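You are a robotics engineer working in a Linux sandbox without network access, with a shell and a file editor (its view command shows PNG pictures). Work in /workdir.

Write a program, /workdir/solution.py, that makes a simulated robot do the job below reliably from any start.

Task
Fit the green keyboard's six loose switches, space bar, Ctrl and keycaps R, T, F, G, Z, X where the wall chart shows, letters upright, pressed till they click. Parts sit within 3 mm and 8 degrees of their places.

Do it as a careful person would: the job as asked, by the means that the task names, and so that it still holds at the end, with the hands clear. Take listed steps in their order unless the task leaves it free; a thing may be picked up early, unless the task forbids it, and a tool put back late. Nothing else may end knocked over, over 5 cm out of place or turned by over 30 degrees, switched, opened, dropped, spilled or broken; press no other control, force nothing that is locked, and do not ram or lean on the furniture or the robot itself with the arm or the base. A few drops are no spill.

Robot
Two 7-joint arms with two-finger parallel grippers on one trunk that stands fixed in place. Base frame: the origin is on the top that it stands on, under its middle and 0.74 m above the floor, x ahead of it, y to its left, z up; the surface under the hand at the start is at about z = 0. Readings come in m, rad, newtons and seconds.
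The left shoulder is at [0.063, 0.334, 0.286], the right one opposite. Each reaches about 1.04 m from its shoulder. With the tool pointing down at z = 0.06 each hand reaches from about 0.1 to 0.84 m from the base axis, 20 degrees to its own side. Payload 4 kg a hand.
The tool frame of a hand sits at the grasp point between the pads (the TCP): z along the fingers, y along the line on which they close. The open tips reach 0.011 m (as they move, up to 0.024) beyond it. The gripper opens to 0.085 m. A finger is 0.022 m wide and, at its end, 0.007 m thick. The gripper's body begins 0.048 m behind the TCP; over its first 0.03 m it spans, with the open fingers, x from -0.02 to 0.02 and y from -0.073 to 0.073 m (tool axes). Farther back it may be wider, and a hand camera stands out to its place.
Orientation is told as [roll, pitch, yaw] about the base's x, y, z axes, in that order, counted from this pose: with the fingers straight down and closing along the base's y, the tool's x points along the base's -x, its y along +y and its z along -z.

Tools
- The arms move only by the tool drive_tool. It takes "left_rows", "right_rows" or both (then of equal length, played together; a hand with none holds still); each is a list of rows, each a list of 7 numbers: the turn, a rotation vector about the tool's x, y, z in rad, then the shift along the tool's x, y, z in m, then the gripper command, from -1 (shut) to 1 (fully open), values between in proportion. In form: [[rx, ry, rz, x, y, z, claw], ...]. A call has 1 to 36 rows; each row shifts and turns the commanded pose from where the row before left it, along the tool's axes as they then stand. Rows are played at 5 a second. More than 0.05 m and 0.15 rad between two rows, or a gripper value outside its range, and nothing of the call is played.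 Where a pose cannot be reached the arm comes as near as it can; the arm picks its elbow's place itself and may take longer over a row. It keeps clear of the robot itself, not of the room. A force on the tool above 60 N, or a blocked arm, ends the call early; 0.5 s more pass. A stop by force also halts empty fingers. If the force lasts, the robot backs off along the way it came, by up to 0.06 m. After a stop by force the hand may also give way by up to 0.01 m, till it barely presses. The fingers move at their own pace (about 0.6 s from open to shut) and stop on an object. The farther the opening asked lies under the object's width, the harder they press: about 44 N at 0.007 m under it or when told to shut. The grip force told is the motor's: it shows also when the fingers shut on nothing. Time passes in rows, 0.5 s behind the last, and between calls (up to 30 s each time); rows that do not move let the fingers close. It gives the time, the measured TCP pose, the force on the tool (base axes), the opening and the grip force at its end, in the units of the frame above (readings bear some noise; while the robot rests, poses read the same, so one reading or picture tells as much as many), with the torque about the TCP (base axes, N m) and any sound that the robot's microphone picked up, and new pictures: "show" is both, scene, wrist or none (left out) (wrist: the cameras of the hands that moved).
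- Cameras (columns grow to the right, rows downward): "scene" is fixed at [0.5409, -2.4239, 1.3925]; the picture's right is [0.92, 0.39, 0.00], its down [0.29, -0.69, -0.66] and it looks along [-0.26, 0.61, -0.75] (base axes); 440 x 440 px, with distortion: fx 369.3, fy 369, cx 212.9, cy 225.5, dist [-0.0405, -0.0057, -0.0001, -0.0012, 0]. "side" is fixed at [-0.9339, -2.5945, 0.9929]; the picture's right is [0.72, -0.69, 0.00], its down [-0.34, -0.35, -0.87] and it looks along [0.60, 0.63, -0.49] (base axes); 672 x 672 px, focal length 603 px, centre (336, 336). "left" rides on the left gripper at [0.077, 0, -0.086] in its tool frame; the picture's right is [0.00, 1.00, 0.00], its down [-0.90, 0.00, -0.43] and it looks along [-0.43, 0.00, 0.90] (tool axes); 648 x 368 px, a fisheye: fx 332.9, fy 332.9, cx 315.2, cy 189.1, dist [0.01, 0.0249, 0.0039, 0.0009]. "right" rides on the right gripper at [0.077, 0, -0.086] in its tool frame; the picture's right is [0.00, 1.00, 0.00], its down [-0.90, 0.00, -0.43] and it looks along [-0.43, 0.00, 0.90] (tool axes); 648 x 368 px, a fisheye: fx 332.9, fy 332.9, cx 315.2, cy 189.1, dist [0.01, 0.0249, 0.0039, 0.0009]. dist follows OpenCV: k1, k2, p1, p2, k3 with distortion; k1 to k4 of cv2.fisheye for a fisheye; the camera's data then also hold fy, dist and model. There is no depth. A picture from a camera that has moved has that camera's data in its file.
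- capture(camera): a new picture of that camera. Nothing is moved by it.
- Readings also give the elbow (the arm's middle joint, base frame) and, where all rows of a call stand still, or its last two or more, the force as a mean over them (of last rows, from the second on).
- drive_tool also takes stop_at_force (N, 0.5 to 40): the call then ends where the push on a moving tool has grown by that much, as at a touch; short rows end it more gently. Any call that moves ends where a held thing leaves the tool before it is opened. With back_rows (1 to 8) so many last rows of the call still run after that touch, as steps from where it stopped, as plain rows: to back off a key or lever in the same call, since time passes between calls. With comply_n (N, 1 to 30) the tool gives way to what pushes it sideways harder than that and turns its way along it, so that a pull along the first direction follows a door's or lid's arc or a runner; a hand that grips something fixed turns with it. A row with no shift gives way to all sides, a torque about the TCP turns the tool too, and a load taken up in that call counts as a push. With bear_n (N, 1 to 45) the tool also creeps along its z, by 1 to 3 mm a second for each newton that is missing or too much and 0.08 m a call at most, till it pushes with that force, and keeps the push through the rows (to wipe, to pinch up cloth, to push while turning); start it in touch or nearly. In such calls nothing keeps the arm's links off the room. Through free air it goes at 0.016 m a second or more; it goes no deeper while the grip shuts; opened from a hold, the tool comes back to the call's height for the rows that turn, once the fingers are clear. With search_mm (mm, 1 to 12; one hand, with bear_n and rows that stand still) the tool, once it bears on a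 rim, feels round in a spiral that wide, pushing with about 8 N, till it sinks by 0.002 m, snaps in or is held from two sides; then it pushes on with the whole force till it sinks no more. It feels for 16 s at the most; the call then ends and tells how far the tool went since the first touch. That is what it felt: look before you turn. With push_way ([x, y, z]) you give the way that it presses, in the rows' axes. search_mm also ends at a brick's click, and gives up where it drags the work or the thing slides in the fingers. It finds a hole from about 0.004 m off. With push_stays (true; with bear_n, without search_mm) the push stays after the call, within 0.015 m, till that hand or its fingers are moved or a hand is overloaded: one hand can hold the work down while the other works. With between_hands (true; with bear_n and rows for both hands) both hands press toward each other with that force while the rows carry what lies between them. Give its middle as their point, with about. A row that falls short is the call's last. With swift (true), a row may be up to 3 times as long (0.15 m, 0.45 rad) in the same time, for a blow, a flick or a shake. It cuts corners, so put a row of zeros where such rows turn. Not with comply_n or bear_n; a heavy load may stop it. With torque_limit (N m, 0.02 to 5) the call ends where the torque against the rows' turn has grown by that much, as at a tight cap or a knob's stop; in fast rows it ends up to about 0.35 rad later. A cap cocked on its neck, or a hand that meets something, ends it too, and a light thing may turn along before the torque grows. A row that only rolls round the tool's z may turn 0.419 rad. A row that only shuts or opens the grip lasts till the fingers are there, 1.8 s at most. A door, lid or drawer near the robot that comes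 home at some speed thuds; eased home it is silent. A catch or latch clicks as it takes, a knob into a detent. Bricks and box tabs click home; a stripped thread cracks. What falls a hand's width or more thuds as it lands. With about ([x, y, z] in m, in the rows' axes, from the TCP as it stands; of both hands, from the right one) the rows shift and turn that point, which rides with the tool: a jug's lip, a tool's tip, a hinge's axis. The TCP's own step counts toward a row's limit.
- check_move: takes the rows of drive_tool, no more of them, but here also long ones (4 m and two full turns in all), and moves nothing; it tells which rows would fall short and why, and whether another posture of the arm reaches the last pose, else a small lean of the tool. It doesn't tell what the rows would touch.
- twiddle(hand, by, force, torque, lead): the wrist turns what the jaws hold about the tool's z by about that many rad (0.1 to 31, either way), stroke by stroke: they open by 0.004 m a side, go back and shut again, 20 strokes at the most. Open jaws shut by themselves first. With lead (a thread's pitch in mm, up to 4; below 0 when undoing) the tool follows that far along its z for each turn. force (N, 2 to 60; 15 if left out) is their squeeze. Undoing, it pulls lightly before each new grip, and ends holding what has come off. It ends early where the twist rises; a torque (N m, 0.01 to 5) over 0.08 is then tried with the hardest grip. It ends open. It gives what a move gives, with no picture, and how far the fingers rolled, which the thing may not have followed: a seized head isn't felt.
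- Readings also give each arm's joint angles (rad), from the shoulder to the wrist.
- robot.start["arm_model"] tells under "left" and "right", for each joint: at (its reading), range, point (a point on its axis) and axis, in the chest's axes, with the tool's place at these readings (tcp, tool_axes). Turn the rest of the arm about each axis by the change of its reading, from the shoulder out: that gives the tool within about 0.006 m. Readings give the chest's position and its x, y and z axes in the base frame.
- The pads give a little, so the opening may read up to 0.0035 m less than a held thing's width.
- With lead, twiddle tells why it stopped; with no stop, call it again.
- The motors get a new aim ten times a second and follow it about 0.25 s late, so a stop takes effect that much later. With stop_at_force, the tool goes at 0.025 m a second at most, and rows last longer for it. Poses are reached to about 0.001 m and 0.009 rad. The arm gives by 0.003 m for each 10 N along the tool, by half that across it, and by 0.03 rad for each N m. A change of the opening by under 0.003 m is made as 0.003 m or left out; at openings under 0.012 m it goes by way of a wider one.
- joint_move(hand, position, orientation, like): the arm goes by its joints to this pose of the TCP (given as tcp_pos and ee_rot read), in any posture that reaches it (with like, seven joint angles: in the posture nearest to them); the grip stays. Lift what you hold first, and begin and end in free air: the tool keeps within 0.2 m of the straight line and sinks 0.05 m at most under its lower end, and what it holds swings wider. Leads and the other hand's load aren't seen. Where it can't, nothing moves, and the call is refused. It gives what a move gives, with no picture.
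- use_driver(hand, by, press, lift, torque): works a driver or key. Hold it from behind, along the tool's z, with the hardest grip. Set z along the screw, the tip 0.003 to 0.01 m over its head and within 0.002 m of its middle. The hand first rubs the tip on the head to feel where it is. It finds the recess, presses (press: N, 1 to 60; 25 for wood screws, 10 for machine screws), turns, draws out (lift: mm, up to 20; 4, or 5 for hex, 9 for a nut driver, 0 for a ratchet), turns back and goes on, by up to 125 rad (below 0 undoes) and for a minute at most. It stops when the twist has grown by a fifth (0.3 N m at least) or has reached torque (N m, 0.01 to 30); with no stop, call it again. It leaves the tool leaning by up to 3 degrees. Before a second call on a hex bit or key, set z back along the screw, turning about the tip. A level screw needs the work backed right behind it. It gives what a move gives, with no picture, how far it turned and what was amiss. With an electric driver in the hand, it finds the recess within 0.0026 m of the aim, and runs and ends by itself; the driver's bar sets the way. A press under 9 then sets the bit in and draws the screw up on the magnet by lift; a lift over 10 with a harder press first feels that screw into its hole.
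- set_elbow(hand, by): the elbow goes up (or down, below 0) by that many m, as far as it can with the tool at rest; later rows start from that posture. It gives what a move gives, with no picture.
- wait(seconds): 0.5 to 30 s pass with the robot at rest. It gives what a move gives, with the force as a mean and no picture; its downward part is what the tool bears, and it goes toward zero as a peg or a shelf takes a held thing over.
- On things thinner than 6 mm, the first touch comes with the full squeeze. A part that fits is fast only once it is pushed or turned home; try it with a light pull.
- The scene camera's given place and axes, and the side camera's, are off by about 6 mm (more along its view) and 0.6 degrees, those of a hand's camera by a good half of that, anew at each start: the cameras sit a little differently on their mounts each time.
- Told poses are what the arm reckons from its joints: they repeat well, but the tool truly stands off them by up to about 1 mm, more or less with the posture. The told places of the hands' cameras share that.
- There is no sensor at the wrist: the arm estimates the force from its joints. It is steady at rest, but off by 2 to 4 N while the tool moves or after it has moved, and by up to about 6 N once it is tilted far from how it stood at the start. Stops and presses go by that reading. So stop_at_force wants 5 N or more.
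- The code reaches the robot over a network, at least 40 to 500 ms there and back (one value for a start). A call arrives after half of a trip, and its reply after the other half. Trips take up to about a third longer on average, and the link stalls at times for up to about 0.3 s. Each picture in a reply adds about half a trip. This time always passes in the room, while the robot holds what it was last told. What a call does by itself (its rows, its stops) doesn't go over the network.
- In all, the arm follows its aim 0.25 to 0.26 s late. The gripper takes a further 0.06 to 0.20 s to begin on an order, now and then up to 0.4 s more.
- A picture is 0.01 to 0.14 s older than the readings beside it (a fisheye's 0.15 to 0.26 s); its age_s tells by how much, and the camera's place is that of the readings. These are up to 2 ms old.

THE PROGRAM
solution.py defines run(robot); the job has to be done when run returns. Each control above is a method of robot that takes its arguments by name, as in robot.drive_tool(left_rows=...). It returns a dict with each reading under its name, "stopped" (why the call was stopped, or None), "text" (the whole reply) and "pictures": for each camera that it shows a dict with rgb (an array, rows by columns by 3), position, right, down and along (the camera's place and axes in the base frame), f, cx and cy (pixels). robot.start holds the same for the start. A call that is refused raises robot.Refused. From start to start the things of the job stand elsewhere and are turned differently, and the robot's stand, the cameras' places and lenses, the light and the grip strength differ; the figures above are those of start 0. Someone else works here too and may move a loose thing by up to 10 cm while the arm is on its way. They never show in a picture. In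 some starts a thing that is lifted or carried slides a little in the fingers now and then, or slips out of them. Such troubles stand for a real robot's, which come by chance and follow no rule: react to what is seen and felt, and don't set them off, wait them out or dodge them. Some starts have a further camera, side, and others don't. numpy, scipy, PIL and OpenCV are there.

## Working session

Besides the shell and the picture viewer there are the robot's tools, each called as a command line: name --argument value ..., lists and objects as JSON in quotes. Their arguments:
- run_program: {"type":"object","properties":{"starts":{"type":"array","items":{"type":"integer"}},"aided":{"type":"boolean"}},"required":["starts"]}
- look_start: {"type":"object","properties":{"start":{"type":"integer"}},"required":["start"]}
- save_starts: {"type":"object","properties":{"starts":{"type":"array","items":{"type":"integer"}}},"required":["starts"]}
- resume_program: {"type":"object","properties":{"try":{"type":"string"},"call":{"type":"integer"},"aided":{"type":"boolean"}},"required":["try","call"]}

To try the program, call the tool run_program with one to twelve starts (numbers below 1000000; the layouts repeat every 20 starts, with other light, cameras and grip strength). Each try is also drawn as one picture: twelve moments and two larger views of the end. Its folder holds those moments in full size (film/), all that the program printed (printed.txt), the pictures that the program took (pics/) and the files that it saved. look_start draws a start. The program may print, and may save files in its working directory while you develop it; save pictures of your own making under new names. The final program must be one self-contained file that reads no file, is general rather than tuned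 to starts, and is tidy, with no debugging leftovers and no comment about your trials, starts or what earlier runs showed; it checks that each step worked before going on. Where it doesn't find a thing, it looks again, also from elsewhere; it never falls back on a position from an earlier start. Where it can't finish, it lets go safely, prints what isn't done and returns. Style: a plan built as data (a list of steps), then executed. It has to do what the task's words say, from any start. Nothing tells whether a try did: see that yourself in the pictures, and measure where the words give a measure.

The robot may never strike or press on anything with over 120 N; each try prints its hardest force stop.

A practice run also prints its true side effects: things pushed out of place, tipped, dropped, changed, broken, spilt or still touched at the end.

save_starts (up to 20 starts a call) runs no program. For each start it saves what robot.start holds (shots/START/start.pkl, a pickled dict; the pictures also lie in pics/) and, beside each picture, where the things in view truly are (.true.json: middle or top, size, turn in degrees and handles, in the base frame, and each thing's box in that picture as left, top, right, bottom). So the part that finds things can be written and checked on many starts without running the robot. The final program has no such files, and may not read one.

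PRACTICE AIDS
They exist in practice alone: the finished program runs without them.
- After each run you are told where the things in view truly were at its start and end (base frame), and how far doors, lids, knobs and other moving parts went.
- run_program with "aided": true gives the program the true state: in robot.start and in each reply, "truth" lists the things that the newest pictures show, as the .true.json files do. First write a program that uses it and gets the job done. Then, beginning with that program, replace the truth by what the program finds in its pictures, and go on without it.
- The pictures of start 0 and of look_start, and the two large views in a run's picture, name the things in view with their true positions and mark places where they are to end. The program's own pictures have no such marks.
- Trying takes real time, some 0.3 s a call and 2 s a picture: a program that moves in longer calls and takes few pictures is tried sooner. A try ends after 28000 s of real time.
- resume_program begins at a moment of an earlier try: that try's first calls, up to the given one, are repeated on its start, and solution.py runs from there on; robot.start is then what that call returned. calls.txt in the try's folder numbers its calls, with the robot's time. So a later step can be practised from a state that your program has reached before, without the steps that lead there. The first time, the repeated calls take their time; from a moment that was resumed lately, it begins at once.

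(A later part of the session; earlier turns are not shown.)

```bash
cd /workdir && sed -n 270,462p src/f_job.py
```

```text
        """From here on the part may be moved."""
        self.loose = [other for other in self.loose if other is not part]
        self.errand.place = part.top

    def close_on(self, poses):
        """Go in through the poses of a grasp and squeeze; checks that the part is between the jaws."""
        arm, entry, grasp = self.arm, poses[0], poses[-1]
        start = entry.tip - (entry.top[2] - entry.tip[2] + 3 * MM) * attitude(*entry.turn)[:, 2]
        arm.move(start + 2 * MM * UP, rest=0)
        arm.set_jaws(entry.opening)
        arm.move(start + 2 * MM * UP, entry.turn, rest=2)
        arm.settle(start)
        clear = arm.lower_to(entry.tip)
        note('  in', mm(arm.axes.T @ (arm.tip - entry.tip)), arm.read("contact_force")[2])  # dbg
        if not clear:
            raise Trouble("something is in the fingers' way")
        if arm.tip[2] > entry.tip[2] + 0.15 * MM:
            arm.ease()
            note('  eased', mm(arm.axes.T @ (arm.tip - entry.tip)), arm.read("contact_force")[2])  # dbg
        arm.jaws(entry.opening - 3 * MM, 2)
        if grasp is not entry:
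            self.draw_clear(entry, grasp)
        arm.jaws(grasp.width - 3 * MM, 3)
        note('  shut', mm(arm.axes.T @ (arm.tip - grasp.tip)), mm(arm.opening), arm.read("grip_force"))  # dbg
        if abs(arm.opening - grasp.width) > 1.5 * MM or not arm.grips():
            raise Trouble("the jaws did not close on the part")
        self.taken_at, self.errand.lifted = grasp, True
        self.errand.left.append(grasp.top)

    def draw_clear(self, entry, grasp):
        """Slide a caged part away from a wall, and let the fingers down its sides."""
        arm = self.arm
        over = at_height(grasp.tip, max(arm.aim[2] - arm.trim[2], entry.tip[2]))
        arm.move(over, [grasp.turn[0], *entry.turn[1:]], step=MM, rest=0)
        self.errand.place = grasp.top
        for _ in range(2):
            arm.move(over, grasp.turn, rest=0)
            reached = arm.lower_to(grasp.tip)
            note('  in2', mm(arm.axes.T @ (arm.tip - grasp.tip)), arm.read("contact_force")[2], mm(arm.opening))  # dbg
            if reached:
                return
            arm.move(over, rest=0)
            arm.jaws(grasp.opening)          # the part may be wedged between the jaws
        raise Trouble("something is in the fingers' way")

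    # ------------------------------------------------------------ moving parts about on the table

    def grab(self, grasp, height=SAFE_HEIGHT):
        """Take hold of something whose place and width are only roughly known, and lift it a little."""
        arm = self.arm
        arm.set_jaws(grasp.opening)
        above = at_height(grasp.tip, max(grasp.tip[2], grasp.top[2]) + 10 * MM)
        arm.play(arm.travel(above, grasp.turn, max(height, above[2])), 0)
        arm.settle(above, tolerance=0.6 * MM)
        arm.feel_down(grasp.tip[2])
        held = arm.squeeze()
        note('  grab', mm(arm.tip - grasp.tip), np.degrees(grasp.turn).round(), mm(grasp.opening), mm(arm.opening), held)  # dbg
        if not held:
            raise Trouble("the jaws closed on nothing")
        self.taken_at, self.errand.lifted = replace(grasp, tip=arm.tip), True
        arm.move(arm.aim + 6 * MM * UP, step=4 * MM, rest=0)

    def set_down(self, tip, turn, height=SAFE_HEIGHT):
        """Let what the jaws hold down until it rests; `tip` is as low as the fingertips may go."""
        arm = self.arm
        above = at_height(tip, min(height, tip[2] + 16 * MM))
        arm.play(arm.travel(above, turn, height), 0)
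        arm.settle(above, tolerance=MM)
        arm.feel_down(tip[2])
        note('  down', mm(arm.tip - tip), arm.grips())  # dbg
        self.let_go(5 * MM)

    def let_go(self, spare=4 * MM):
        self.errand.place, self.taken_at = self.arm.tip, None
        self.arm.jaws(self.arm.opening + spare)
        self.arm.move(self.arm.aim + 12 * MM * UP, step=5 * MM, rest=0)

    def draw_nearer(self, tray):
        """Slide a tray by its nearest wall until its parts are within reach; it may not go far."""
        arm, (length, width) = self.arm, SHAPES["tray"].top
        inside = [part for part in self.loose if Box(tray.top, tray.yaw, (length, width)).covers(part.top)]
        walls = np.array([[length, 0, 0], [-length, 0, 0], [0, width, 0], [0, -width, 0]]) @ spin(tray.yaw).T
        wall = min(walls, key=lambda wall: wall @ (tray.top - SHOULDER) / np.linalg.norm(wall))
        outward = wall / np.linalg.norm(wall)
        ways = [way for way in np.arange(5 * MM, self.tray_leeway, MM)
                if all(stretch(part.top + way * outward) < REACH[1] - 7 * MM for part in inside)]
        if not ways:
            raise Trouble("the tray is out of reach")
        tip = tray.top + wall - 1.5 * MM * outward - 3.2 * MM * UP
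        yaw = wrap(np.arctan2(outward[1], outward[0]), np.pi) - np.pi / 2
        arm.set_jaws(10 * MM)
        arm.play(arm.travel(tip + 8 * MM * UP, yaw), 0)
        arm.settle(tip + 6 * MM * UP, tolerance=0.6 * MM)
        if not arm.lower_to(tip):
            raise Trouble("the fingers do not get astride the tray's wall")
        self.tray_leeway -= ways[0]
        for part in inside:
            part.top = part.top + ways[0] * outward
        note(' tray', mm(tip), mm(ways[0] * outward), round(yaw, 2))  # dbg
        arm.move(tip + (ways[0] + 3.5 * MM) * outward, step=2 * MM, rest=0)
        arm.move(tip + ways[0] * outward, step=2 * MM, rest=0)
        arm.move(arm.aim + 12 * MM * UP, step=4 * MM, rest=0)

    def fetch(self, part, view):
        """Move a part from where the hand has to lean to reach it to where it can come straight down."""
        errand = self.errand
        grasp = plan_fetch(part, 0.1 + 0.1 * errand.tries)
        lead = grasp.tip - at_height(part.top, 0)
        errand.before, errand.left = [view], [part.top]
        spot = self.bare_spot(part.kind, part.top, lambda spot: within_reach(spot + lead, grasp.turn))
        note(' fetch', mm(part.top), np.degrees(grasp.turn).round(), mm(spot))  # dbg
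        self.take_over(part)
        self.grab(grasp)
        self.set_down(spot + lead, grasp.turn, grasp.tip[2] + (16 * MM if stretch(part.top) < 0.3 else SAFE_HEIGHT))
        self.loose.append(replace(part, top=at_height(spot, part.top[2])))

    def is_upright(self, view, part):
        """Whether a recognised part is the right way up, for those that look much the same in a mirror.

        A bevel does not show in the hand's shadow, hence the second view.
        """
        if part.kind not in ("T", "X", "Ctrl", "Space") or not self.errand.lifted or shows_bevel(view, part):
            return True
        view = self.look_down_on(part.top, view.yaw - 1.5)
        part = self.recognise(view, part, 3 * MM)
        return bool(part) and shows_bevel(view, part)

    def stand_up(self, spot):
        """Roll a part on the bare table over one edge after another until it stands upright; gives the part."""
        kind = self.errand.kind
        forward = bearing(spot) - 1.25       # the yaw at which the wrist can lean farthest
        onward = forward - np.pi / 2         # where a roll leaves the side that lay below
        for _ in range(ROLLS):
            view = self.look_down_on(spot, lowest=0.09 if kind == "Space" else SAFE_HEIGHT)
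            middle, yaw, oblong, pale_side = lump_on_table(view, spot, self.tints)
            self.errand.place = top = view.on_level(middle, SHAPES[kind].height)
            part = self.recognise(view, Part(kind, top, yaw), 5 * MM, np.pi)
            other = identify(view, top, LETTERS, 5 * MM)
            part = part or (other if is_sure(other) else None)
            note('  lump', mm(middle), round(yaw, 2), mm(oblong), round(pale_side, 2), part and (part.kind, round(part.score, 2)), T(self, spot))  # dbg
            if part and self.is_upright(view, part):
                return part
            if kind == "Space":
                break
            if kind in COLOURS:
                heading = pale_side + wrap(yaw - pale_side, np.pi / 2)
            else:
                heading = onward + wrap(yaw - onward, np.pi if oblong > 3 * MM else np.pi / 2)
            yaw = onward + wrap(heading - onward, np.pi)
            leaned = np.array([forward, LEANS[1], 0])
            self.grab(Grasp(at_height(middle, 2 * MM), full_turn(yaw), top, 0, 32 * MM), 25 * MM)
            self.set_down(at_height(spot, 2 * MM), forward - np.pi * (np.cos(yaw - heading) < 0), 8 * MM)
            self.grab(Grasp(leaned_tip(spot, forward, LEANS[1]), leaned, top, 0, 28 * MM), 32 * MM)
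            self.set_down(leaned_tip(spot, onward, LEANS[0]), [onward, LEANS[0], 0], 20 * MM)
        raise Trouble(f"the {kind} does not come to stand upright")

    # ------------------------------------------------------------ getting a fallen part back

    def likeliest_change(self):
        """Look again along the part's way; gives a guess of the part from what has changed there."""
        errand, guesses = self.errand, []
        views = sorted(errand.before, key=lambda view: apart(view.place + 0.03 * spin(view.yaw)[:, 0], errand.place))
        for count, before in enumerate(views):
            if count >= 2 and any(guess.score > 0.25 for guess in guesses):
                break
            self.arm.set_jaws(9 * MM)
            after = self.arm.look(self.arm.travel(before.tip, before.yaw, before.tip[2]))
            for guess in changed_spots(before, after, errand.kind):
                under = ground(patch(guess.top, 0, 5 * MM, 5 * MM, MM), keyboard_boxes(self.keyboard, guess.top)).max()
                guess.top = after.on_level(guess.top, under + 8 * MM)
                others = errand.left + [part.top for part in self.loose]
                strength = guess.score  # dbg
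                guess.score *= 0.55 ** sum(apart(guess.top, place) < 9 * MM for place in others)
                guess.score /= 1 + (apart(guess.top, errand.place) / 0.15) ** 2
                guess.score /= 1 + (apart(guess.top, after.place) / 0.25) ** 2
                if guess.score > 0.1: note('  change', mm(guess.top), round(guess.yaw, 2), round(strength, 2), round(guess.score, 2))  # dbg
                guesses.append(guess)
        return max((guess for guess in guesses if guess.score > 0.1), key=lambda guess: guess.score, default=None)

    def look_for(self, guess):
        """Look closely where a part may lie; gives it if its face is up (else None), whether it is fit to be
        picked up as it stands, and the boxes around it."""
        view = self.look_at(guess)
        boxes, _ = self.surroundings(view, guess.top)
        support = ground(patch(guess.top, 0, 4 * MM, 4 * MM, MM), boxes).max()
        guess.top = at_height(guess.top, support + SHAPES[guess.kind].height)
        part = self.recognise(view, guess, 7 * MM, np.pi)
        note(' astray', mm(guess.top), part and (part.kind, round(part.score, 2), mm(part.top).tolist()), T(self, guess.top))  # dbg
        known = [other.top for other in self.loose]
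        if guess.kind in COLOURS:
            known += [self.keyboard.key(name) for name in set(KEYS) - self.keyboard.sockets]
        if not part or any(apart(part.top, place) < 5 * MM for place in known):
            return None, False, boxes
```

```bash
cd /workdir && cat src/c_parts.py src/e_grasps.py
```

```text
# ---------------------------------------------------------------- loose parts

def arc(x, y, rx, ry, start, end):
    angles = np.radians(np.linspace(start, end, 16))
    return list(zip(x + rx * np.cos(angles), y + ry * np.sin(angles)))


# Strokes of the legends in mm from the middle of a keycap's top: to the right, upward.
LEGENDS = {
    "R": [[(-2.3, -2.1), (-2.3, 4.1), *arc(0.6, 2.55, 1.6, 1.55, 90, -90), (-2.3, 1.0)],
          [(0.3, 1.0), (2.3, -2.1)]],
    "T": [[(-2.9, 4.4), (2.7, 4.4)], [(-0.1, 4.4), (-0.1, -2.3)]],
    "F": [[(-2.0, -2.2), (-2.0, 4.3), (2.3, 4.3)], [(-2.0, 0.9), (2.1, 0.9)]],
    "G": [[*arc(-0.4, 1.1, 2.55, 2.75, 40, 310), (1.9, -0.7), (1.9, 0.75), (0.1, 0.75)]],
    "Z": [[(-2.6, 4.3), (2.1, 4.3), (-2.7, -2.0), (2.3, -2.0)]],
    "X": [[(-2.3, 4.4), (2.3, -2.0)], [(2.1, 4.4), (-2.5, -2.0)]],
    "Ctrl": [arc(-3.5, 0.1, 1.9, 2.2, 40, 320), [(0.0, 2.0), (0.0, -2.1), (0.9, -2.1)],
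             [(-0.7, 1.0), (0.9, 1.0)], [(2.2, -2.2), (2.2, 1.0), (3.6, 1.0)], [(5.0, 2.7), (5.0, -2.2)]],
}
LETTERS = "RTFGZX"
COLOURS = ("red", "brown")
SWITCH_COUNT = 6
TRAY_FLOOR = 4 * MM
LETTER_SCORE = 0.82


@dataclass(frozen=True)
class Shape:
    """A part's body: half sizes (away from the typist, along the row) at its top and its foot."""
    top: tuple
    foot: tuple
    depth: float                             # from top to foot
    height: float                            # from top to what it stands on
    grip: tuple = ()                         # least and most that the fingers reach down its side


SWITCH = Shape((HOUSING_HALF, HOUSING_HALF), (HOUSING_HALF, HOUSING_HALF), 4.2 * MM, 10.8 * MM, (2.6 * MM, 2.9 * MM))
KEYCAP = Shape((6.4 * MM, 6.4 * MM), (8.15 * MM, 8.15 * MM), 9.6 * MM, 9.6 * MM, (3.2 * MM, 4.2 * MM))
SHAPES = {**dict.fromkeys(COLOURS, SWITCH), **dict.fromkeys(LETTERS, KEYCAP),
          "Ctrl": replace(KEYCAP, top=(6.4 * MM, 8.8 * MM), foot=(8.15 * MM, 10.55 * MM), grip=(3 * MM, 6 * MM)),
          "Space": replace(KEYCAP, top=(6.4 * MM, 56.4 * MM), foot=(8.15 * MM, 58.15 * MM), grip=(3 * MM, 6 * MM)),
          "tray": Shape((39.2 * MM, 57 * MM), (36.2 * MM, 54 * MM), 18 * MM, 18 * MM)}


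@dataclass
class Part:
    """A part as seen: the middle of its top, and the way that its legend's top points."""
    kind: str
    top: np.ndarray
    yaw: float
    score: float = 1.0


def is_sure(part):
    return part.score >= {"Ctrl": 0.66, "Space": 0.5, "red": 0.5, "brown": 0.5}.get(part.kind, LETTER_SCORE)


def blueness(rgb):
    return np.log(rgb[..., 2] + 6) - np.log(rgb[..., 0] + 6)


def greenness(rgb):
    return -redness(rgb)


def paleness(rgb):
    return np.sqrt(0.5 * rgb[..., 1] + rgb[..., 2] + 4)


def unit_rows(rows):
    rows = rows - rows.mean(-1, keepdims=True)
    return rows / (np.linalg.norm(rows, axis=-1, keepdims=True) + 1e-9)


class Face:
    """The pattern on a part's top, to be matched at any place and turn."""

    STEP = 0.4 * MM
    YAWS = np.radians(np.arange(-180, 180, 6))

    def __init__(self, kind):
        size = 201                           # the drawing has ten pixels to the mm
        drawing = np.zeros((size, size), np.float32)
        if kind in LEGENDS:
            for stroke in LEGENDS[kind]:
                cv2.polylines(drawing, [np.int32(np.rint(np.array(stroke) * [10, -10])) + 100], False, 1, 11)
            drawing *= 1 if kind == "Ctrl" else -1
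            self.radius = 6.8 * MM if kind == "Ctrl" else 6 * MM
        else:
            drawing[36:165, 36:165] = 1
            cv2.circle(drawing, (100, 100), 20, 0.4, -1)
            self.radius = 9 * MM
        drawing = cv2.GaussianBlur(drawing, (0, 0), 4)
        grid = patch(np.zeros(3), 0, self.radius, self.radius, self.STEP)
        self.disc = np.linalg.norm(grid, axis=-1) <= self.radius
        self.points = grid[self.disc]

        def look(yaw):
            own = self.points @ spin(yaw)
            return ndimage.map_coordinates(drawing, 100 - own[:, :2].T / (0.1 * MM), order=1)

        self.upright = unit_rows(look(0))
        self.turned = unit_rows(np.array([look(yaw) for yaw in self.YAWS])).astype(np.float32)

    def search(self, view, point, reach, around=0.0, within=np.pi):
        """Best match near a point: (score, middle, yaw)."""
        grid = patch(point, 0, self.radius + reach, self.radius + reach, self.STEP)
        windows = np.lib.stride_tricks.sliding_window_view(paleness(view.sample(grid)), self.disc.shape)
        allowed = np.abs(wrap(self.YAWS - around)) <= within
        scores = unit_rows(windows[:, :, self.disc]) @ self.turned[allowed].T
        row, column, turn = np.unravel_index(scores.argmax(), scores.shape)
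        half = len(self.disc) // 2
        return float(scores.max()), grid[row + half, column + half], self.YAWS[allowed][turn]

    def polish(self, view, point, yaw):
        def misfit(x):
            points = point + [x[0] * MM, x[1] * MM, 0] + self.points @ spin(yaw + 0.2 * x[2]).T
            return unit_rows(paleness(view.sample(points[None]))[0].astype(float)) - self.upright

        def slopes(x):
            return np.column_stack([(misfit(x + d) - misfit(x - d)) / 0.3 for d in 0.15 * np.eye(3)])

        fit = least_squares(misfit, np.zeros(3), slopes, bounds=(-1, 1), max_nfev=8)
        return 1 - fit.cost, point + [fit.x[0] * MM, fit.x[1] * MM, 0], yaw + 0.2 * fit.x[2]


FACES = {kind: Face(kind) for kind in (*LEGENDS, "switch")}


def stem_tint(view, top):
    """How much redder the mark on a pale top is than the top, and how much darker in red."""
    around = np.median(view.sample(patch(top, 0, 5 * MM, 5 * MM, 0.5 * MM)), axis=(0, 1))
    mark = view.sample(patch(top + 2.5 * MM * UP, 0, 2.4 * MM, 2.4 * MM, 0.3 * MM)).reshape(-1, 3)
    change = np.log(mark + 4) - np.log(around + 4)
    tint = change[:, 0] - change[:, 1]
    reddest = tint >= np.percentile(tint, 80)
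    return float(tint[reddest].mean()), float(-change[reddest, 0].mean())


def identify(view, point, faces, reach=3 * MM, around=0.0, within=np.pi):
    """The part whose top matches best near a point."""
    found = {face: FACES[face].search(view, point, reach, around, within) for face in faces}
    kind = max(found, key=lambda face: found[face][0])
    score, top, yaw = FACES[kind].polish(view, *found[kind][1:])
    if kind == "switch":
        tint, darkening = stem_tint(view, top)
        kind = "red" if tint - darkening > 0.35 else "brown"
        score *= tint > 0.25 and -0.4 < darkening / tint < 2.6
    return Part(kind, top, float(yaw), float(score))


def fit_outline(view, part, feature, reaches, sides=(0, 1, 2, 3)):
    """Fit a part's pose to its silhouette; its score becomes the share of edge that agrees."""
    shape = SHAPES[part.kind]
    upper, outward = outline(*shape.top, 9)
    lower = outline(*shape.foot, 9)[0] - shape.depth * UP
    chosen = np.isin(np.arange(len(upper)) // 9, sides)
    top, yaw, score = part.top, part.yaw, 0.0
    for reach in reaches:
        eye = (view.place - top) @ spin(yaw)
        out = [((ring - eye) * outward).sum(1) / (eye[2] - ring[:, 2]) for ring in (upper, lower)]
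        ring = np.where((out[0] > out[1])[:, None], upper, lower)
        points, normals = ring @ spin(yaw).T + top, outward @ spin(yaw).T
        offsets, rise = find_edges(view, points, -normals, reach, feature)
        good = chosen & (rise > 0.15 * rise[chosen].max())
        good &= view.shows(points) | (part.kind != "tray")
        if good.sum() < 6:
            return Part(part.kind, top, yaw, 0.0)
        (dx, dy, turn, _), misfit = rigid_step(ring[good], outward[good], -offsets[good], 0.2 * MM)
        top, yaw = top + spin(yaw) @ [dx, dy, 0], yaw + turn
        score = np.sum(np.abs(misfit) < 0.6 * MM) / chosen.sum()
    return Part(part.kind, top, yaw, float(score))


def table_patch(view, z, step):
    """What a view shows of a level plane around it: points, colours, where seen."""
    height = view.place[2] - z
    middle = at_height(view.place + 0.4 * height * view.axes[:, 2], z)
    points = patch(middle, 0, 1.1 * height, 1.1 * height, step)
    return (points, *mosaic([view], points, 1.2))


def table_tints(views):
    """The table's colour, as the medians of blueness and greenness."""
    rgb = np.concatenate([view.rgb[view.free > 0] for view in views])
    return float(np.median(blueness(rgb))), float(np.median(greenness(rgb)))


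def is_table(rgb, tints):
    return (blueness(rgb) < tints[0] + 0.2) & (np.abs(greenness(rgb) - tints[1]) < 0.25)


def outlines(mask, points):
    """The least rectangle around each blob of a mask: middle, yaw (across it), width and length."""
    for contour in cv2.findContours(mask, cv2.RETR_EXTERNAL, cv2.CHAIN_APPROX_NONE)[0]:
        middle, size, angle = cv2.minAreaRect(np.float32(points[contour[:, 0, 1], contour[:, 0, 0], :2] / MM))
        yaw = np.radians(angle) + (np.pi / 2 if size[0] > size[1] else 0)
        yield np.multiply(middle, MM), yaw, min(size) * MM, max(size) * MM


def spot_small_parts(view, z, wanted, tints):
    """Switches and letter keycaps (pale tops with a dark mark) at the wanted points of a plane."""
    step = 0.7 * MM
    points, rgb, seen = table_patch(view, z, step)
    light = np.log(0.5 * rgb[..., 1] + rgb[..., 2] + 10)
    ring = np.hypot(*np.mgrid[-8:9, -8:9]) * step
    ring = ((ring > 4.2 * MM) & (ring < 5.6 * MM)).astype(np.float32)
    ring /= ring.sum()
    mark = cv2.filter2D(light, -1, ring) - cv2.GaussianBlur(light, (0, 0), 2 * MM / step)
    pale = cv2.filter2D(blueness(rgb), -1, ring) - tints[0]
    inside = cv2.erode(seen.astype(np.uint8), np.ones((17, 17), np.uint8)) > 0
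    peaks = inside & (mark == ndimage.maximum_filter(mark, 11)) & (mark > 0.17) & (pale > 0.2) & (pale < 0.9)
    parts = []
    for point in filter(wanted, points[peaks]):
        part = identify(view, point, LETTERS, 2.4 * MM)
        if part.score < LETTER_SCORE:
            part = identify(view, point, ["switch"])
        if is_sure(part):
            parts.append(part)
    return parts


def spot_green_parts(view, z, keyboard, tints):
    """The space bar and the Ctrl keycap, by their colour and size."""
    step = 0.7 * MM
    points, rgb, seen = table_patch(view, z - 3 * MM, step)
    green = cv2.GaussianBlur(greenness(rgb), (0, 0), 1.5) > tints[1] + 0.3
    green &= seen & np.any(np.abs(keyboard.to_own(points)[..., :2]) > RIM_OUTER + 4 * MM, -1)
    green = cv2.morphologyEx(green.astype(np.uint8), cv2.MORPH_CLOSE, np.ones((5, 5), np.uint8))
    green = cv2.morphologyEx(green, cv2.MORPH_OPEN, np.ones((5, 5), np.uint8))
    parts = []
    for middle, yaw, width, length in outlines(green, points):
        top = at_height(middle, z)
        if 11 < width / MM < 28 and 104 < length / MM < 130:
            parts.append(fit_outline(view, Part("Space", top, yaw), greenness, (4 * MM, 2 * MM, 1.5 * MM)))
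        elif 11 < width / MM < 28 and 16 < length / MM < 32:
            parts.append(identify(view, top, ["Ctrl"], 4 * MM))
    return [part for part in parts if is_sure(part)]


def find_tray(view, point):
    """The tray that a point lies in, by its rim against the table; None if there is none."""
    step, shape = 1.0 * MM, SHAPES["tray"]
    half = np.array(shape.top)
    beyond = (np.abs(patch(np.zeros(3), 0, half[1] + 4 * MM, half[0] + 4 * MM, step)[..., :2]) - half).max(-1)
    ring = np.float32(np.where(np.abs(beyond) < 3.5 * MM, -np.sign(beyond.round(6)), 0))
    best = (-np.inf,)
    for yaw in np.radians(np.arange(-90, 90, 3)):
        points = patch(at_height(point, shape.height), yaw, 2 * half[1], 2 * half[0], step)
        rgb, seen = mosaic([view], points)
        image = contrast(blueness(rgb), seen, 5, 0.12)
        _, score, _, (column, row) = cv2.minMaxLoc(cv2.matchTemplate(image, ring, cv2.TM_CCORR))
        if score > best[0]:
            best = (score, points[row + len(ring) // 2, column + ring.shape[1] // 2], yaw)
    tray = fit_outline(view, Part("tray", *best[1:]), blueness, (2.5 * MM, 1.5 * MM))
    rim, outward = (values @ spin(tray.yaw).T for values in outline(*half, 15))
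    inside, outside = (tray.top + rim + side * 2.5 * MM * outward for side in (-1, 1))
    seen = view.shows(inside) & view.shows(outside)
    inside, outside = (blueness(view.sample(points[None]))[0][seen] for points in (inside, outside))
    return tray if seen.mean() > 0.5 and np.mean(inside > outside + 0.08) > 0.96 - 0.22 * seen.mean() else None


def bare_spots(views, points, radius, tints):
    """Those points of a level grid that have nothing but the table within a radius."""
    rgb, seen = mosaic(views, points)
    bare = seen & is_table(cv2.GaussianBlur(rgb, (0, 0), 1), tints)
    room = cv2.distanceTransform(np.pad(np.uint8(bare), 1), cv2.DIST_L2, 5)[1:-1, 1:-1]
    return points[room * apart(points[0, 0], points[0, 1]) > radius]


def lump_on_table(view, point, tints):
    """The thing on the bare table that is nearest to a point: its outline, and the way to its pale side."""
    points = patch(at_height(point, 6 * MM), 0, 65 * MM, 65 * MM, 0.5 * MM)
    rgb, seen = mosaic([view], points)
    rgb = cv2.GaussianBlur(rgb, (0, 0), 1.5)
    dark = brightness(rgb) < np.median(brightness(rgb[seen])) - 0.8
    odd = seen & (~is_table(rgb, tints) | dark & (blueness(rgb) > tints[0]))
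    odd = cv2.morphologyEx(np.uint8(odd), cv2.MORPH_CLOSE, np.ones((7, 7), np.uint8))
    odd = cv2.morphologyEx(odd, cv2.MORPH_OPEN, np.ones((5, 5), np.uint8))
    lumps = [lump for lump in outlines(odd, points) if lump[2] > 7 * MM and apart(lump[0], point) < 0.04]
    if not lumps:
        raise Trouble("the part is not on the table where it was put")
    middle, yaw, width, length = min(lumps, key=lambda lump: apart(lump[0], point))
    inside = (odd > 0) & (np.linalg.norm(points[..., :2] - middle, axis=-1) < length)
    pale = paleness(rgb[inside])
    way = (pale - pale.mean()) @ points[inside]
    return at_height(middle, 6 * MM), yaw, length - width, np.arctan2(way[1], way[0])


def shows_bevel(view, part):
    """Whether a keycap's face has its sloping sides around it; the underside bears the legend too, but is flat."""
    ring, outward = outline(*SHAPES[part.kind].top, 5)
    inner, outer = (brightness(view.sample(((ring + out * outward) @ spin(part.yaw).T + part.top).reshape(4, 5, 3)))
                    for out in (-0.9 * MM, 0.7 * MM))
    return np.abs((outer - inner).mean(1)).max() > 0.14


def relief(views, middle, half):
    """Points on the edges that several views show around a place, each at the height at which they agree on it."""
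    levels, step = np.arange(-3, 52, 1.5) * MM, 0.6 * MM
    shades = [np.log(view.rgb.sum(-1) + 20) for view in views]
    inner = [cv2.erode(view.free, np.ones((9, 9), np.uint8)) for view in views]
    coarse = patch(at_height(middle, 15 * MM), 0, half, half, 8 * step)

    def enlarge(grid):
        return cv2.resize(np.float32(grid), None, fx=8, fy=8)[4:-4, 4:-4]

    def blur(image, size=2.0):
        return cv2.GaussianBlur(image, (0, 0), size)

    def look(k, points):
        pixels = enlarge(views[k].project(points))
        shade = cv2.remap(shades[k], pixels, None, cv2.INTER_LINEAR)
        return blur(shade, 1), blur(shade, 1) - blur(shade, 2.5), cv2.remap(inner[k], pixels, None, cv2.INTER_NEAREST)

    cloud = []
    for k, view in enumerate(views):
        shade, own, seen = look(k, coarse)
        energy, agreement = blur(own * own) + 2e-5, []
        for z in levels:
            others = [look(j, view.on_level(coarse, z))[1:] for j in range(len(views)) if j != k]
            agreement.append(sum(2 * shown * blur(own * other) / (energy + blur(other * other)) for other, shown in others)
                             / np.maximum(sum(shown for _, shown in others), np.float32(2.5)))
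        slope = np.hypot(*np.gradient(shade))
        edge = (slope > 0.85 * ndimage.maximum_filter(slope, 5)) & (slope > 0.3 * ndimage.maximum_filter(slope, 13))
        edge &= (seen > 0) & (slope > 0.015) & (np.max(agreement, 0) > 0.55)
        cloud.append(view.on_level(enlarge(coarse)[edge], levels[np.argmax(agreement, 0)[edge], None]))
    return np.concatenate(cloud)


# ---------------------------------------------------------------- grasps

PAD_HALF = 11 * MM
# A finger's underside: how far out from the pad's face, how far up from the tip.
FINGER = np.array([(0, 0), (3.6, 0), (7.3, 0), (7.3, 3), (7.3, 6), (10, 6), (13, 6), (13, 12)]) * MM
JAW_PLAY = 1.8 * MM
CAGE_DEPTH = 1.8 * MM
LEANS = (-0.45, 0.85)                        # most that the hand leans near the table, to the camera's side and back


@dataclass
class Box:
    """Something that the fingers have to keep clear of."""
    top: np.ndarray
    yaw: float
    half: tuple

    def clearance(self, points):
        own = (points - self.top) @ spin(self.yaw)
        return np.maximum((np.abs(own[..., :2]) - self.half).max(-1), own[..., 2] + 0.7 * MM)

    def covers(self, points):
        return np.all(np.abs((points - self.top) @ spin(self.yaw))[..., :2] < np.add(self.half, MM), -1)


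def part_box(part):
    stem = (STEM - HOUSING) * UP if part.kind in COLOURS else 0
    return [Box(part.top, part.yaw, SHAPES[part.kind].foot), Box(part.top + stem, part.yaw, (2 * MM, 2 * MM))]


def tray_boxes(tray):
    """A tray's floor and its four walls."""
    length, width = SHAPES["tray"].foot
    wall = 2 * MM
    return [Box(at_height(tray.top, TRAY_FLOOR), tray.yaw, (length, width))] + [
        Box(tray.top + spin(tray.yaw) @ np.multiply(side, shift), tray.yaw, half) for side in (-1, 1)
        for shift, half in (([length + wall, 0, 0], (wall, width + 2 * wall)),
                            ([0, width + wall, 0], (length + 2 * wall, wall)))]


def keyboard_boxes(keyboard, point):
    """The keyboard's plate and rim, and what is fitted to it near a point."""
    def box(place, height, half):
        return Box(keyboard.to_base(at_height(place, height)), keyboard.yaw, half)

    middle, half = (RIM_OUTER + RIM_INNER) / 2, (RIM_OUTER - RIM_INNER) / 2
    boxes = [box((0, 0), 0, RIM_OUTER)]
    for side in (-1, 1):
        boxes += [box((side * middle[0], 0), RIM, (half[0], RIM_OUTER[1])),
                  box((0, side * middle[1]), RIM, (RIM_OUTER[0], half[1]))]
    for name in set(KEYS) - keyboard.sockets:
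        if name in keyboard.caps:
            boxes.append(box(KEYS[name], CAP_TOP, SHAPES.get(name, KEYCAP).foot))
        elif apart(keyboard.key(name), point) < 0.06:
            boxes += [box(KEYS[name], HOUSING, SWITCH.foot), box(KEYS[name], STEM, (2 * MM, 2 * MM))]
    return boxes


def ground(points, boxes):
    """Height of the highest box under each point; 0 is the table."""
    return np.max([np.where(box.covers(points), box.top[2], 0) for box in boxes] + [0 * points[..., 2]], axis=0)


@dataclass
class Grasp:
    tip: np.ndarray
    turn: np.ndarray
    top: np.ndarray                          # of the part
    width: float                             # of the part between the jaws
    opening: float                           # on the way in

    def clearance(self, boxes):
        own = np.array([[x, side * (self.opening / 2 + out), -up] for x in np.linspace(-PAD_HALF, PAD_HALF, 11)
                        for side in (-1, 1) for out, up in FINGER])
        points = self.tip + own @ attitude(*self.turn).T
        return min((box.clearance(points).min() for box in boxes), default=1.0)


def width_across(part, yaw):
    """The part's width between jaws at a yaw that is square to it."""
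    return 2 * SHAPES[part.kind].foot[int(abs(np.cos(yaw - part.yaw)) > 0.7)]


def rolled_grasp(part, yaw, roll, depth, offset):
    """A grasp from above with the higher finger `depth` down the part's side."""
    width, axes = width_across(part, yaw), attitude(yaw, 0, roll)
    rise = width * abs(np.sin(roll))
    slant = (depth + rise) * np.tan(roll)
    tip = part.top + axes @ [offset, -slant / 2, depth + rise / 2]
    opening = width * np.cos(roll) + abs(slant) + 2 * JAW_PLAY
    return Grasp(tip, np.array([yaw, 0, roll]), part.top, width, opening)


def plan_grasp(part, yaws, boxes, square):
    """The poses of the way in, the last being the one to squeeze at; each yaw comes with a cost.

    A part too near a wall is first caged by its top edges and drawn clear, turning to the yaw `square`.
    """
    shallowest, deepest = SHAPES[part.kind].grip
    turn = wrap(square - part.yaw, np.pi / 2)

    def room(grasp):
        return min(grasp.clearance(boxes), 1.2 * MM) / MM

    options = []
    for (yaw, yaw_cost), offset in product(yaws, np.array([0, 2.5, -2.5, 5, -5]) * MM):
        cost = yaw_cost + 0.15 * abs(offset) / MM
        for depth in (shallowest, deepest):
            grasp = rolled_grasp(part, yaw, 0.0, depth, offset)
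            options.append((4 * room(grasp) + 0.8 * depth / MM - cost, [grasp]))
        for side in (-1, 1):
            entry = max((rolled_grasp(part, yaw, side * roll, CAGE_DEPTH, offset) for roll in (0, 0.07, 0.12, 0.17)),
                        key=room)
            for way in np.arange(4, 13, 2) * MM:
                moved = replace(part, top=part.top - side * way * spin(yaw + turn)[:, 1], yaw=part.yaw + turn)
                grasp = rolled_grasp(moved, yaw + turn, 0.0, deepest, offset)
                merit = 2 * room(entry) + 2 * min(room(entry), 0) + 2 * room(grasp) + 2 * min(room(grasp), 0)
                options.append((merit + 0.8 * deepest / MM - cost - 2.5 - 0.05 * way / MM, [entry, grasp]))
    return max(options, key=lambda option: option[0])[1]


def leaned_tip(point, yaw, lean):
    """Where the fingertips go to take a part off the table with the hand leaning about the closing line."""
    side = np.sign(lean)
    corner = at_height(point, 1.8 * MM) + side * 4 * MM * spin(yaw)[:, 0]
    return corner + side * PAD_HALF * attitude(yaw, lean)[:, 0]


def plan_fetch(part, least_lean):
    """The least leaning grasp that the arm can reach on a part very near its shoulder or very far from it."""
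    quarters = (1, 3) if part.kind == "Space" else range(4)
    yaws = [wrap(part.yaw + quarter * np.pi / 2) - turns for quarter in quarters for turns in (0, 2 * np.pi)]
    for lean, yaw in product(sorted(np.linspace(*LEANS, 28), key=abs), yaws):
        tip, turn, width = leaned_tip(part.top, yaw, lean), np.array([yaw, lean, 0]), width_across(part, yaw)
        if least_lean < abs(lean) and within_reach(tip, turn):
            return Grasp(tip, turn, part.top, width, width + 12 * MM)
    raise Trouble(f"the {part.kind} is out of reach")


def plan_salvage(part, boxes, yaws):
    """A wide grasp from above on a part that lies anyhow, as deep as its surroundings allow."""
    width = 2 * SHAPES[part.kind].foot[0]
    options = []
    for (yaw, cost), spare, offset in product(yaws, np.array([8, 12, 18]) * MM, np.arange(-9, 10, 3) * MM):
        middle, half = part.top + offset * spin(yaw)[:, 0], (width + spare) / 2
        swept = patch(middle, yaw, half + FINGER[:, 0].max(), PAD_HALF, MM)
        out = np.abs((swept - middle) @ spin(yaw)[:, 1])
        under = ground(swept, boxes) - np.where(out > half + 7.3 * MM, 6 * MM, 0)
        lowest = under[out > width / 2 - 2 * MM].max() + 1.2 * MM
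        merit = min(part.top[2] - lowest, 7 * MM) + 0.2 * spare - 0.25 * abs(offset) - cost
        if within_reach(middle, yaw):
            options.append((merit, Grasp(at_height(middle, lowest), full_turn(yaw), part.top, width, width + spare)))
    if not options:
        raise Trouble(f"the {part.kind} is out of reach")
    return max(options, key=lambda option: option[0])[1]
```

```bash
cd /workdir && cat src/g_plan.py src/exlib.py src/ex_drop.py src/ex_scan.py; sed -n 1,110p src/b_keyboard.py
```

```text
# ---------------------------------------------------------------- the plan

PATIENCE = 5000                              # seconds, after which no step is tried a second time


@dataclass(eq=False)
class Step:
    name: str
    action: Callable
    arguments: tuple = ()
    tries: int = 3


def execute(job, plan):
    """Take the steps in turn, each until it works or its tries are used up; gives those left undone."""
    undone = []
    for step in plan:
        for attempt in range(step.tries):
            try:
                step.action(job, *step.arguments)
                break
            except (Trouble, ValueError, cv2.error) as trouble:
                note('TROUBLE', trouble, mm(job.arm.tip), '' if isinstance(trouble, Trouble) else __import__('traceback').format_exc())  # dbg
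                print(f"{step.name}: {str(trouble).split(';')[0]}")
                with suppress(Trouble):
                    job.free_hand()
            if attempt + 1 == step.tries or job.arm.reply["time"] > PATIENCE:
                undone.append(step)
                break
    return undone


def run(robot):
    job = Job(robot)
    preparation = [Step("park the left hand", Job.park_left_hand),
                   Step("read the wall chart", Job.read_chart),
                   Step("study the table", Job.study_table, tries=4)]
    undone = execute(job, preparation)
    if job.chart and preparation[-1] not in undone:
        errands = [Errand(colour, key) for key, colour in job.chart.items()]
        errands += [Errand(key, key) for key in ("Space", "Ctrl", *LETTERS)]
        errands = SELECT(errands)  # dbg
        fitting = [Step(f"fit the {errand}", Job.fit, (errand,), tries=8) for errand in errands]
        undone = execute(job, fitting)
        checks = [Step(f"check the {errand}", Job.check, (errand,), tries=2)
                  for errand, step in zip(errands, fitting) if step not in undone]
        checks = CHECKS(checks)  # dbg
        undone += execute(job, checks)
    else:
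        undone.append(Step("fit the parts", Job.fit))
    undone += execute(job, [Step("move the hand clear", Job.withdraw)])
    print("Not done: " + "; ".join(step.name for step in undone) if undone else "All parts are fitted.")
def mm(x,d=1): return np.round(np.array(x)*1e3,d)
LOG=[]
def note(*a):
    LOG.append(f'#{PICS[0]} '+' '.join(map(str,a))); open('log.txt','w').write('\n'.join(LOG)+'\n')
PICS=[-1]
_look=Arm.look
def _counted(self,rows=()):
    v=_look(self,rows); PICS[0]+=1; return v
Arm.look=_counted
TRACE=[]
def trace(arm):
    if arm.side!='right': return
    odd=[l[:200] for l in arm.reply['text'].splitlines() if not l.startswith(('right joints','head','left','right_','chest','time','heard','picture'))]
    TRACE.append(f"{arm.reply['time']} #{PICS[0]} tip {mm(arm.tip)} turn {np.round(arm.turn,2)} el {np.round(arm.read('elbow'),2)} q {np.round(arm.read('joint angles'),2)} w {mm(arm.opening)} {odd or ''}")
    if len(TRACE)%10==0 or odd: open('trace.txt','w').write('\n'.join(TRACE)+'\n')
def T(job,near,r=0.035):
    return [(t['name'][:5],mm(t['centre'],0).tolist(),t.get('yaw'),t.get('tilt')) for t in job.arm.reply.get('truth',[]) if t.get('tilt') is not None and apart(t['centre'],near)<r]

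def SELECT(e): return e
def CHECKS(c): return c
def DROP(job): pass
def MISPLACE(job,tip,yaw): return tip,yaw
def MAY_NUDGE(job): return True
PATIENCE=1300
RNG=[None]
def rng(job):
    if RNG[0] is None: RNG[0]=np.random.default_rng(int(abs(job.arm.mount_error[0])*1e9))
    return RNG[0]
def SELECT(e):
    return e
_exec=execute
def execute(job,plan):
    if plan and plan[0].action is Job.fit:
        r=rng(job); sw=[plan[i] for i in sorted(r.choice(6,2,replace=False))]; le=[plan[8+i] for i in sorted(r.choice(6,4,replace=False))]
        green=plan[6+r.integers(2)]
        for s in sw+[green]+le[2:]: s.arguments[0].drop=True
        for s,n in zip(le[:2],(False,True)): s.arguments[0].misplace=True; s.arguments[0].nudge=n
        out=[]
        for s in le[:2]+[sw[0],le[2],green,sw[1],le[3]]:
            if job.arm.reply['time']<1150:
                s.tries=5; out+=_exec(job,[s])
        return out
    return _exec(job,plan)
def CHECKS(c): return []
def DROP(job):
    e=job.errand; arm=job.arm
    if getattr(e,'drop',False):
        e.drop=False; r=rng(job); f=r.uniform(0.1,1.0)
        tip=job.keyboard.key(e.key,job.carry_height(e.key)); turn=job.keyboard.yaw+wrap(-job.hold.yaw+np.pi-0.5)-np.pi+0.5
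        if e.kind=='Space': turn=arm.turn[0]+wrap(turn-arm.turn[0],np.pi)
        rows=arm.travel(at_height(arm.aim+(tip-arm.aim)*f,tip[2]),arm.turn[0]+(turn-arm.turn[0])*f,tip[2])
        arm.set_jaws(arm.opening+6*MM)
        for row in rows[-1:]: row[6]=arm.claw
        arm.play(rows,2); note('DROPPED',round(f,2),mm(arm.tip))
        raise Trouble('dropped')
def MISPLACE(job,tip,yaw):
    e=job.errand
    if getattr(e,'misplace',False):
        e.misplace=False; r=rng(job); a=r.uniform(0,6.28); d=r.uniform(1.5,2.5)*MM; t=r.uniform(-0.11,0.11)
        tip=tip+d*spin(a)[:,0]; yaw+=t; job.arm.move(job.arm.aim,yaw); note('MISPLACED',mm(d*spin(a)[:,0]),round(np.degrees(t),1))
    return tip,yaw
def MAY_NUDGE(job): return getattr(job.errand,'nudge',True) or job.errand.tries>0
import pickle
RNG=[None]; REC=[]; KNOWN=[]
AROUND=np.array([(0.012,0.036,0),(-0.022,0.02,0),(-0.012,-0.036,0),(0.022,-0.02,0)])
def rng(job):
    if RNG[0] is None: RNG[0]=np.random.default_rng(int(abs(job.arm.mount_error[0])*1e9))
    return RNG[0]
def things(job): return [t for t in job.arm.reply.get('truth',[]) if t.get('tilt') is not None and ('switch' in t['name'] or 'keycap' in t['name'] or 'space' in t['name'])]
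def tile(job,point,h):
    arm=job.arm; v=job.look_down_on(point,lowest=h); idx=[PICS[0]]; tr=things(job); tip=arm.tip; yaw=arm.turn[0]
    for o in AROUND:
        p=tip+spin(yaw)@o
        if within_reach(p,yaw): arm.look(arm.rows(p,yaw,0.03)); idx.append(PICS[0]); tr+=[t for t in things(job) if all(apart(t['centre'],u['centre'])>0.002 or abs(t['centre'][2]-u['centre'][2])>0.002 for u in tr)]
    return idx,tr
def drop_and_scan(job,e):
    job.errand=e; arm=job.arm; r=rng(job); note('==',e.kind,e.key,0,arm.reply['time'])
    arm.keep_elbow_up()
    if not KNOWN: KNOWN.extend(np.array(t['centre']) for t in job.robot.start['truth'])
    job.pick_up()
    f=r.uniform(0.0,1.0)
    tip=job.keyboard.key(e.key,job.carry_height(e.key)); turn=job.keyboard.yaw+wrap(-job.hold.yaw+np.pi-0.5)-np.pi+0.5
    if e.kind=='Space': turn=arm.turn[0]+wrap(turn-arm.turn[0],np.pi)
    rows=arm.travel(at_height(arm.aim+(tip-arm.aim)*f,tip[2]),arm.turn[0]+(turn-arm.turn[0])*f,tip[2])
    arm.set_jaws(arm.opening+6*MM)
    for row in rows[-1:]: row[6]=arm.claw
    try: arm.play(rows,2)
    except Trouble: pass
    note('DROPPED',round(f,2),mm(arm.tip)); job.taken_at=None; at=arm.tip
    hi,tr=tile(job,at,0.10)
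    word={'Space':'space','Ctrl':'control','red':'red','brown':'brown'}.get(e.kind,'letter')
    new=[t for t in tr if word in t['name'] and all(np.linalg.norm(np.array(t['centre'])-k)>0.004 for k in KNOWN)]
    it=max(new,key=lambda t:min(np.linalg.norm(np.array(t['centre'])-k) for k in KNOWN),default=None)
    KNOWN.extend(np.array(t['centre']) for t in tr)
    lo=None
    if it: lo,tr2=tile(job,np.array(it['centre']),0.05)
    note(' it',it and (mm(it['centre'],0).tolist(),it['tilt']))
    REC.append(dict(kind=e.kind,at=at,hi=hi,lo=lo,truth=tr,it=it,loose=[(p.kind,p.top,p.yaw) for p in job.loose],trays=[(p.top,p.yaw) for p in job.trays],kb=(job.keyboard.centre,job.keyboard.yaw),tints=job.tints))
    pickle.dump(REC,open('rec.pkl','wb'))
_exec=execute
def execute(job,plan):
    if plan and plan[0].action is Job.fit:
        r=rng(job); sw=[plan[i] for i in sorted(r.choice(6,4,replace=False))]; le=[plan[8+i] for i in sorted(r.choice(6,4,replace=False))]
        green=plan[6+r.integers(2)]
        for s in [le[0],sw[0],le[1],sw[1],green,sw[2],le[2],sw[3],le[3]]:
            if job.arm.reply['time']<650: _exec(job,[Step(s.name,drop_and_scan,s.arguments,1)])
        return []
    return _exec(job,plan)
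def CHECKS(c): return []
def _noway(self,part,view): pass
Job.note_way=_noway


# ---------------------------------------------------------------- picture tools

def brightness(rgb):
    return np.log(rgb[..., 0] + 0.5 * rgb[..., 1] + 12)


def redness(rgb):
    return np.log(rgb[..., 0] + 10) - np.log(rgb[..., 1] + 10)


def contrast(values, seen, size, limit):
    """Values less their surroundings within `size` pixels; zero where unseen."""
    seen = seen.astype(np.float32)
    level = cv2.GaussianBlur(values * seen, (0, 0), size) / (cv2.GaussianBlur(seen, (0, 0), size) + 1e-6)
    return np.clip(values - level, -limit, limit) * seen


def mosaic(views, points, slant=1.3):
    """Colours at the points, each from the nearest view that sees it steeply enough."""
    rgb = np.zeros(points.shape, np.float32)
    best = np.full(points.shape[:-1], slant)
    for view in views:
        rays = points - view.place
        steep = np.hypot(rays[..., 0], rays[..., 1]) / -rays[..., 2]
        better = (steep < best) & view.shows(points)
        rgb[better], best[better] = view.sample(points)[better], steep[better]
    return rgb, best < slant


def find_edges(view, points, normals, reach, feature):
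    """Along each normal: the offset at which the feature rises most, and how steeply."""
    step, pad = 0.1 * MM, 8
    offsets = np.arange(-round(reach / step) - pad, round(reach / step) + pad + 1) * step
    line = points[:, None] + offsets[None, :, None] * normals[:, None]
    sideways = np.cross(normals, UP)[:, None] * 0.5 * MM
    profile = sum(feature(view.sample(line + k * sideways)) for k in (-1, 0, 1)) / 3
    rise = ndimage.gaussian_filter1d(profile, 3, axis=1, order=1)[:, pad - 1:1 - pad]
    peak, each = rise[:, 1:-1].argmax(1) + 1, np.arange(len(points))
    before, top, after = (rise[each, peak + k] for k in (-1, 0, 1))
    fraction = np.clip(0.5 * (before - after) / np.minimum(before - 2 * top + after, -1e-9), -1, 1)
    is_peak = (top >= before) & (top >= after) & (top > 0)
    return offsets[pad - 1:][peak] + step * fraction, np.where(is_peak, top, 0)


def outline(half_length, half_width, per_side):
    """Points along the sides of a rectangle, and the outward normals there."""
    points, normals = [], []
    for normal in np.array([[1.0, 0, 0], [-1, 0, 0], [0, 1, 0], [0, -1, 0]]):
        out, span = (half_length, half_width) if normal[0] else (half_width, half_length)
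        for s in np.linspace(-1, 1, per_side) * (span - 2.5 * MM):
            points.append(normal * out + s * np.cross(normal, UP))
            normals.append(normal)
    return np.array(points), np.array(normals)


def rigid_step(arms, normals, offsets, scale):
    """Small shift, turn and growth that move points by the offsets along their normals."""
    design = np.column_stack([normals[:, :2], np.cross(arms, normals)[:, 2], np.ones(len(arms))])
    prior = np.diag([0.01, 0.01, 1e-4, 0.5])
    fit = least_squares(lambda x: np.concatenate([design @ x - offsets, prior @ x]), np.zeros(4),
                        loss="cauchy", f_scale=scale, x_scale=[MM, MM, 0.02, MM])
    return fit.x, fit.fun[:len(arms)]


# ---------------------------------------------------------------- the keyboard

PITCH = 19.05 * MM
LAYOUT = ("Esc 1 2 3 4 5 6 7 8 9 0 - = Back:2 Home",
          "Tab:1.5 Q W E R T Y U I O P [ ] \\:1.5 PgUp",
          "Caps:1.75 A S D F G H J K L ; ' Enter:2.25 PgDn",
          "Shift:2.25 Z X C V B N M , . / RShift:1.75 Up End",
          "Ctrl:1.25 Sys:1.25 Alt:1.25 Space:6.25 RAlt Fn RCtrl Left Down Right")


def key_places():
    """Each key's middle in the keyboard's frame: x away from the typist, y to the left."""
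    places = {}
    for row, text in enumerate(LAYOUT):
        left = 8.0
        for name, _, width in (word.partition(":") for word in text.split()):
            width = float(width or 1)
            places[name] = np.array([2 - row, left - width / 2, 0]) * PITCH
            left -= width
    return places


KEYS = key_places()
SOCKET_HALF = 6.64 * MM
HOUSING_HALF = 6.45 * MM
RIM_INNER = np.array([2, 7.5]) * PITCH + 10.3 * MM
RIM_OUTER = RIM_INNER + 5.9 * MM
# Heights: of the plate over the table, and of the rest over the plate.
PLATE, RIM, HOUSING, STEM, CAP_TOP = 13.9 * MM, 5.9 * MM, 5.6 * MM, 9.2 * MM, 19.0 * MM


class Keyboard:
    """Where the keyboard is and what is fitted to it."""

    def __init__(self):
        self.centre, self.yaw = np.array([0.0, 0.0, PLATE]), 0.0
        self.sockets = {name for name, place in KEYS.items() if place[1] < -1.7 * PITCH}
        self.caps = set("QWEASD")

    def to_base(self, points):
        return points @ spin(self.yaw).T + self.centre

    def to_own(self, points):
        return (points - self.centre) @ spin(self.yaw)
```

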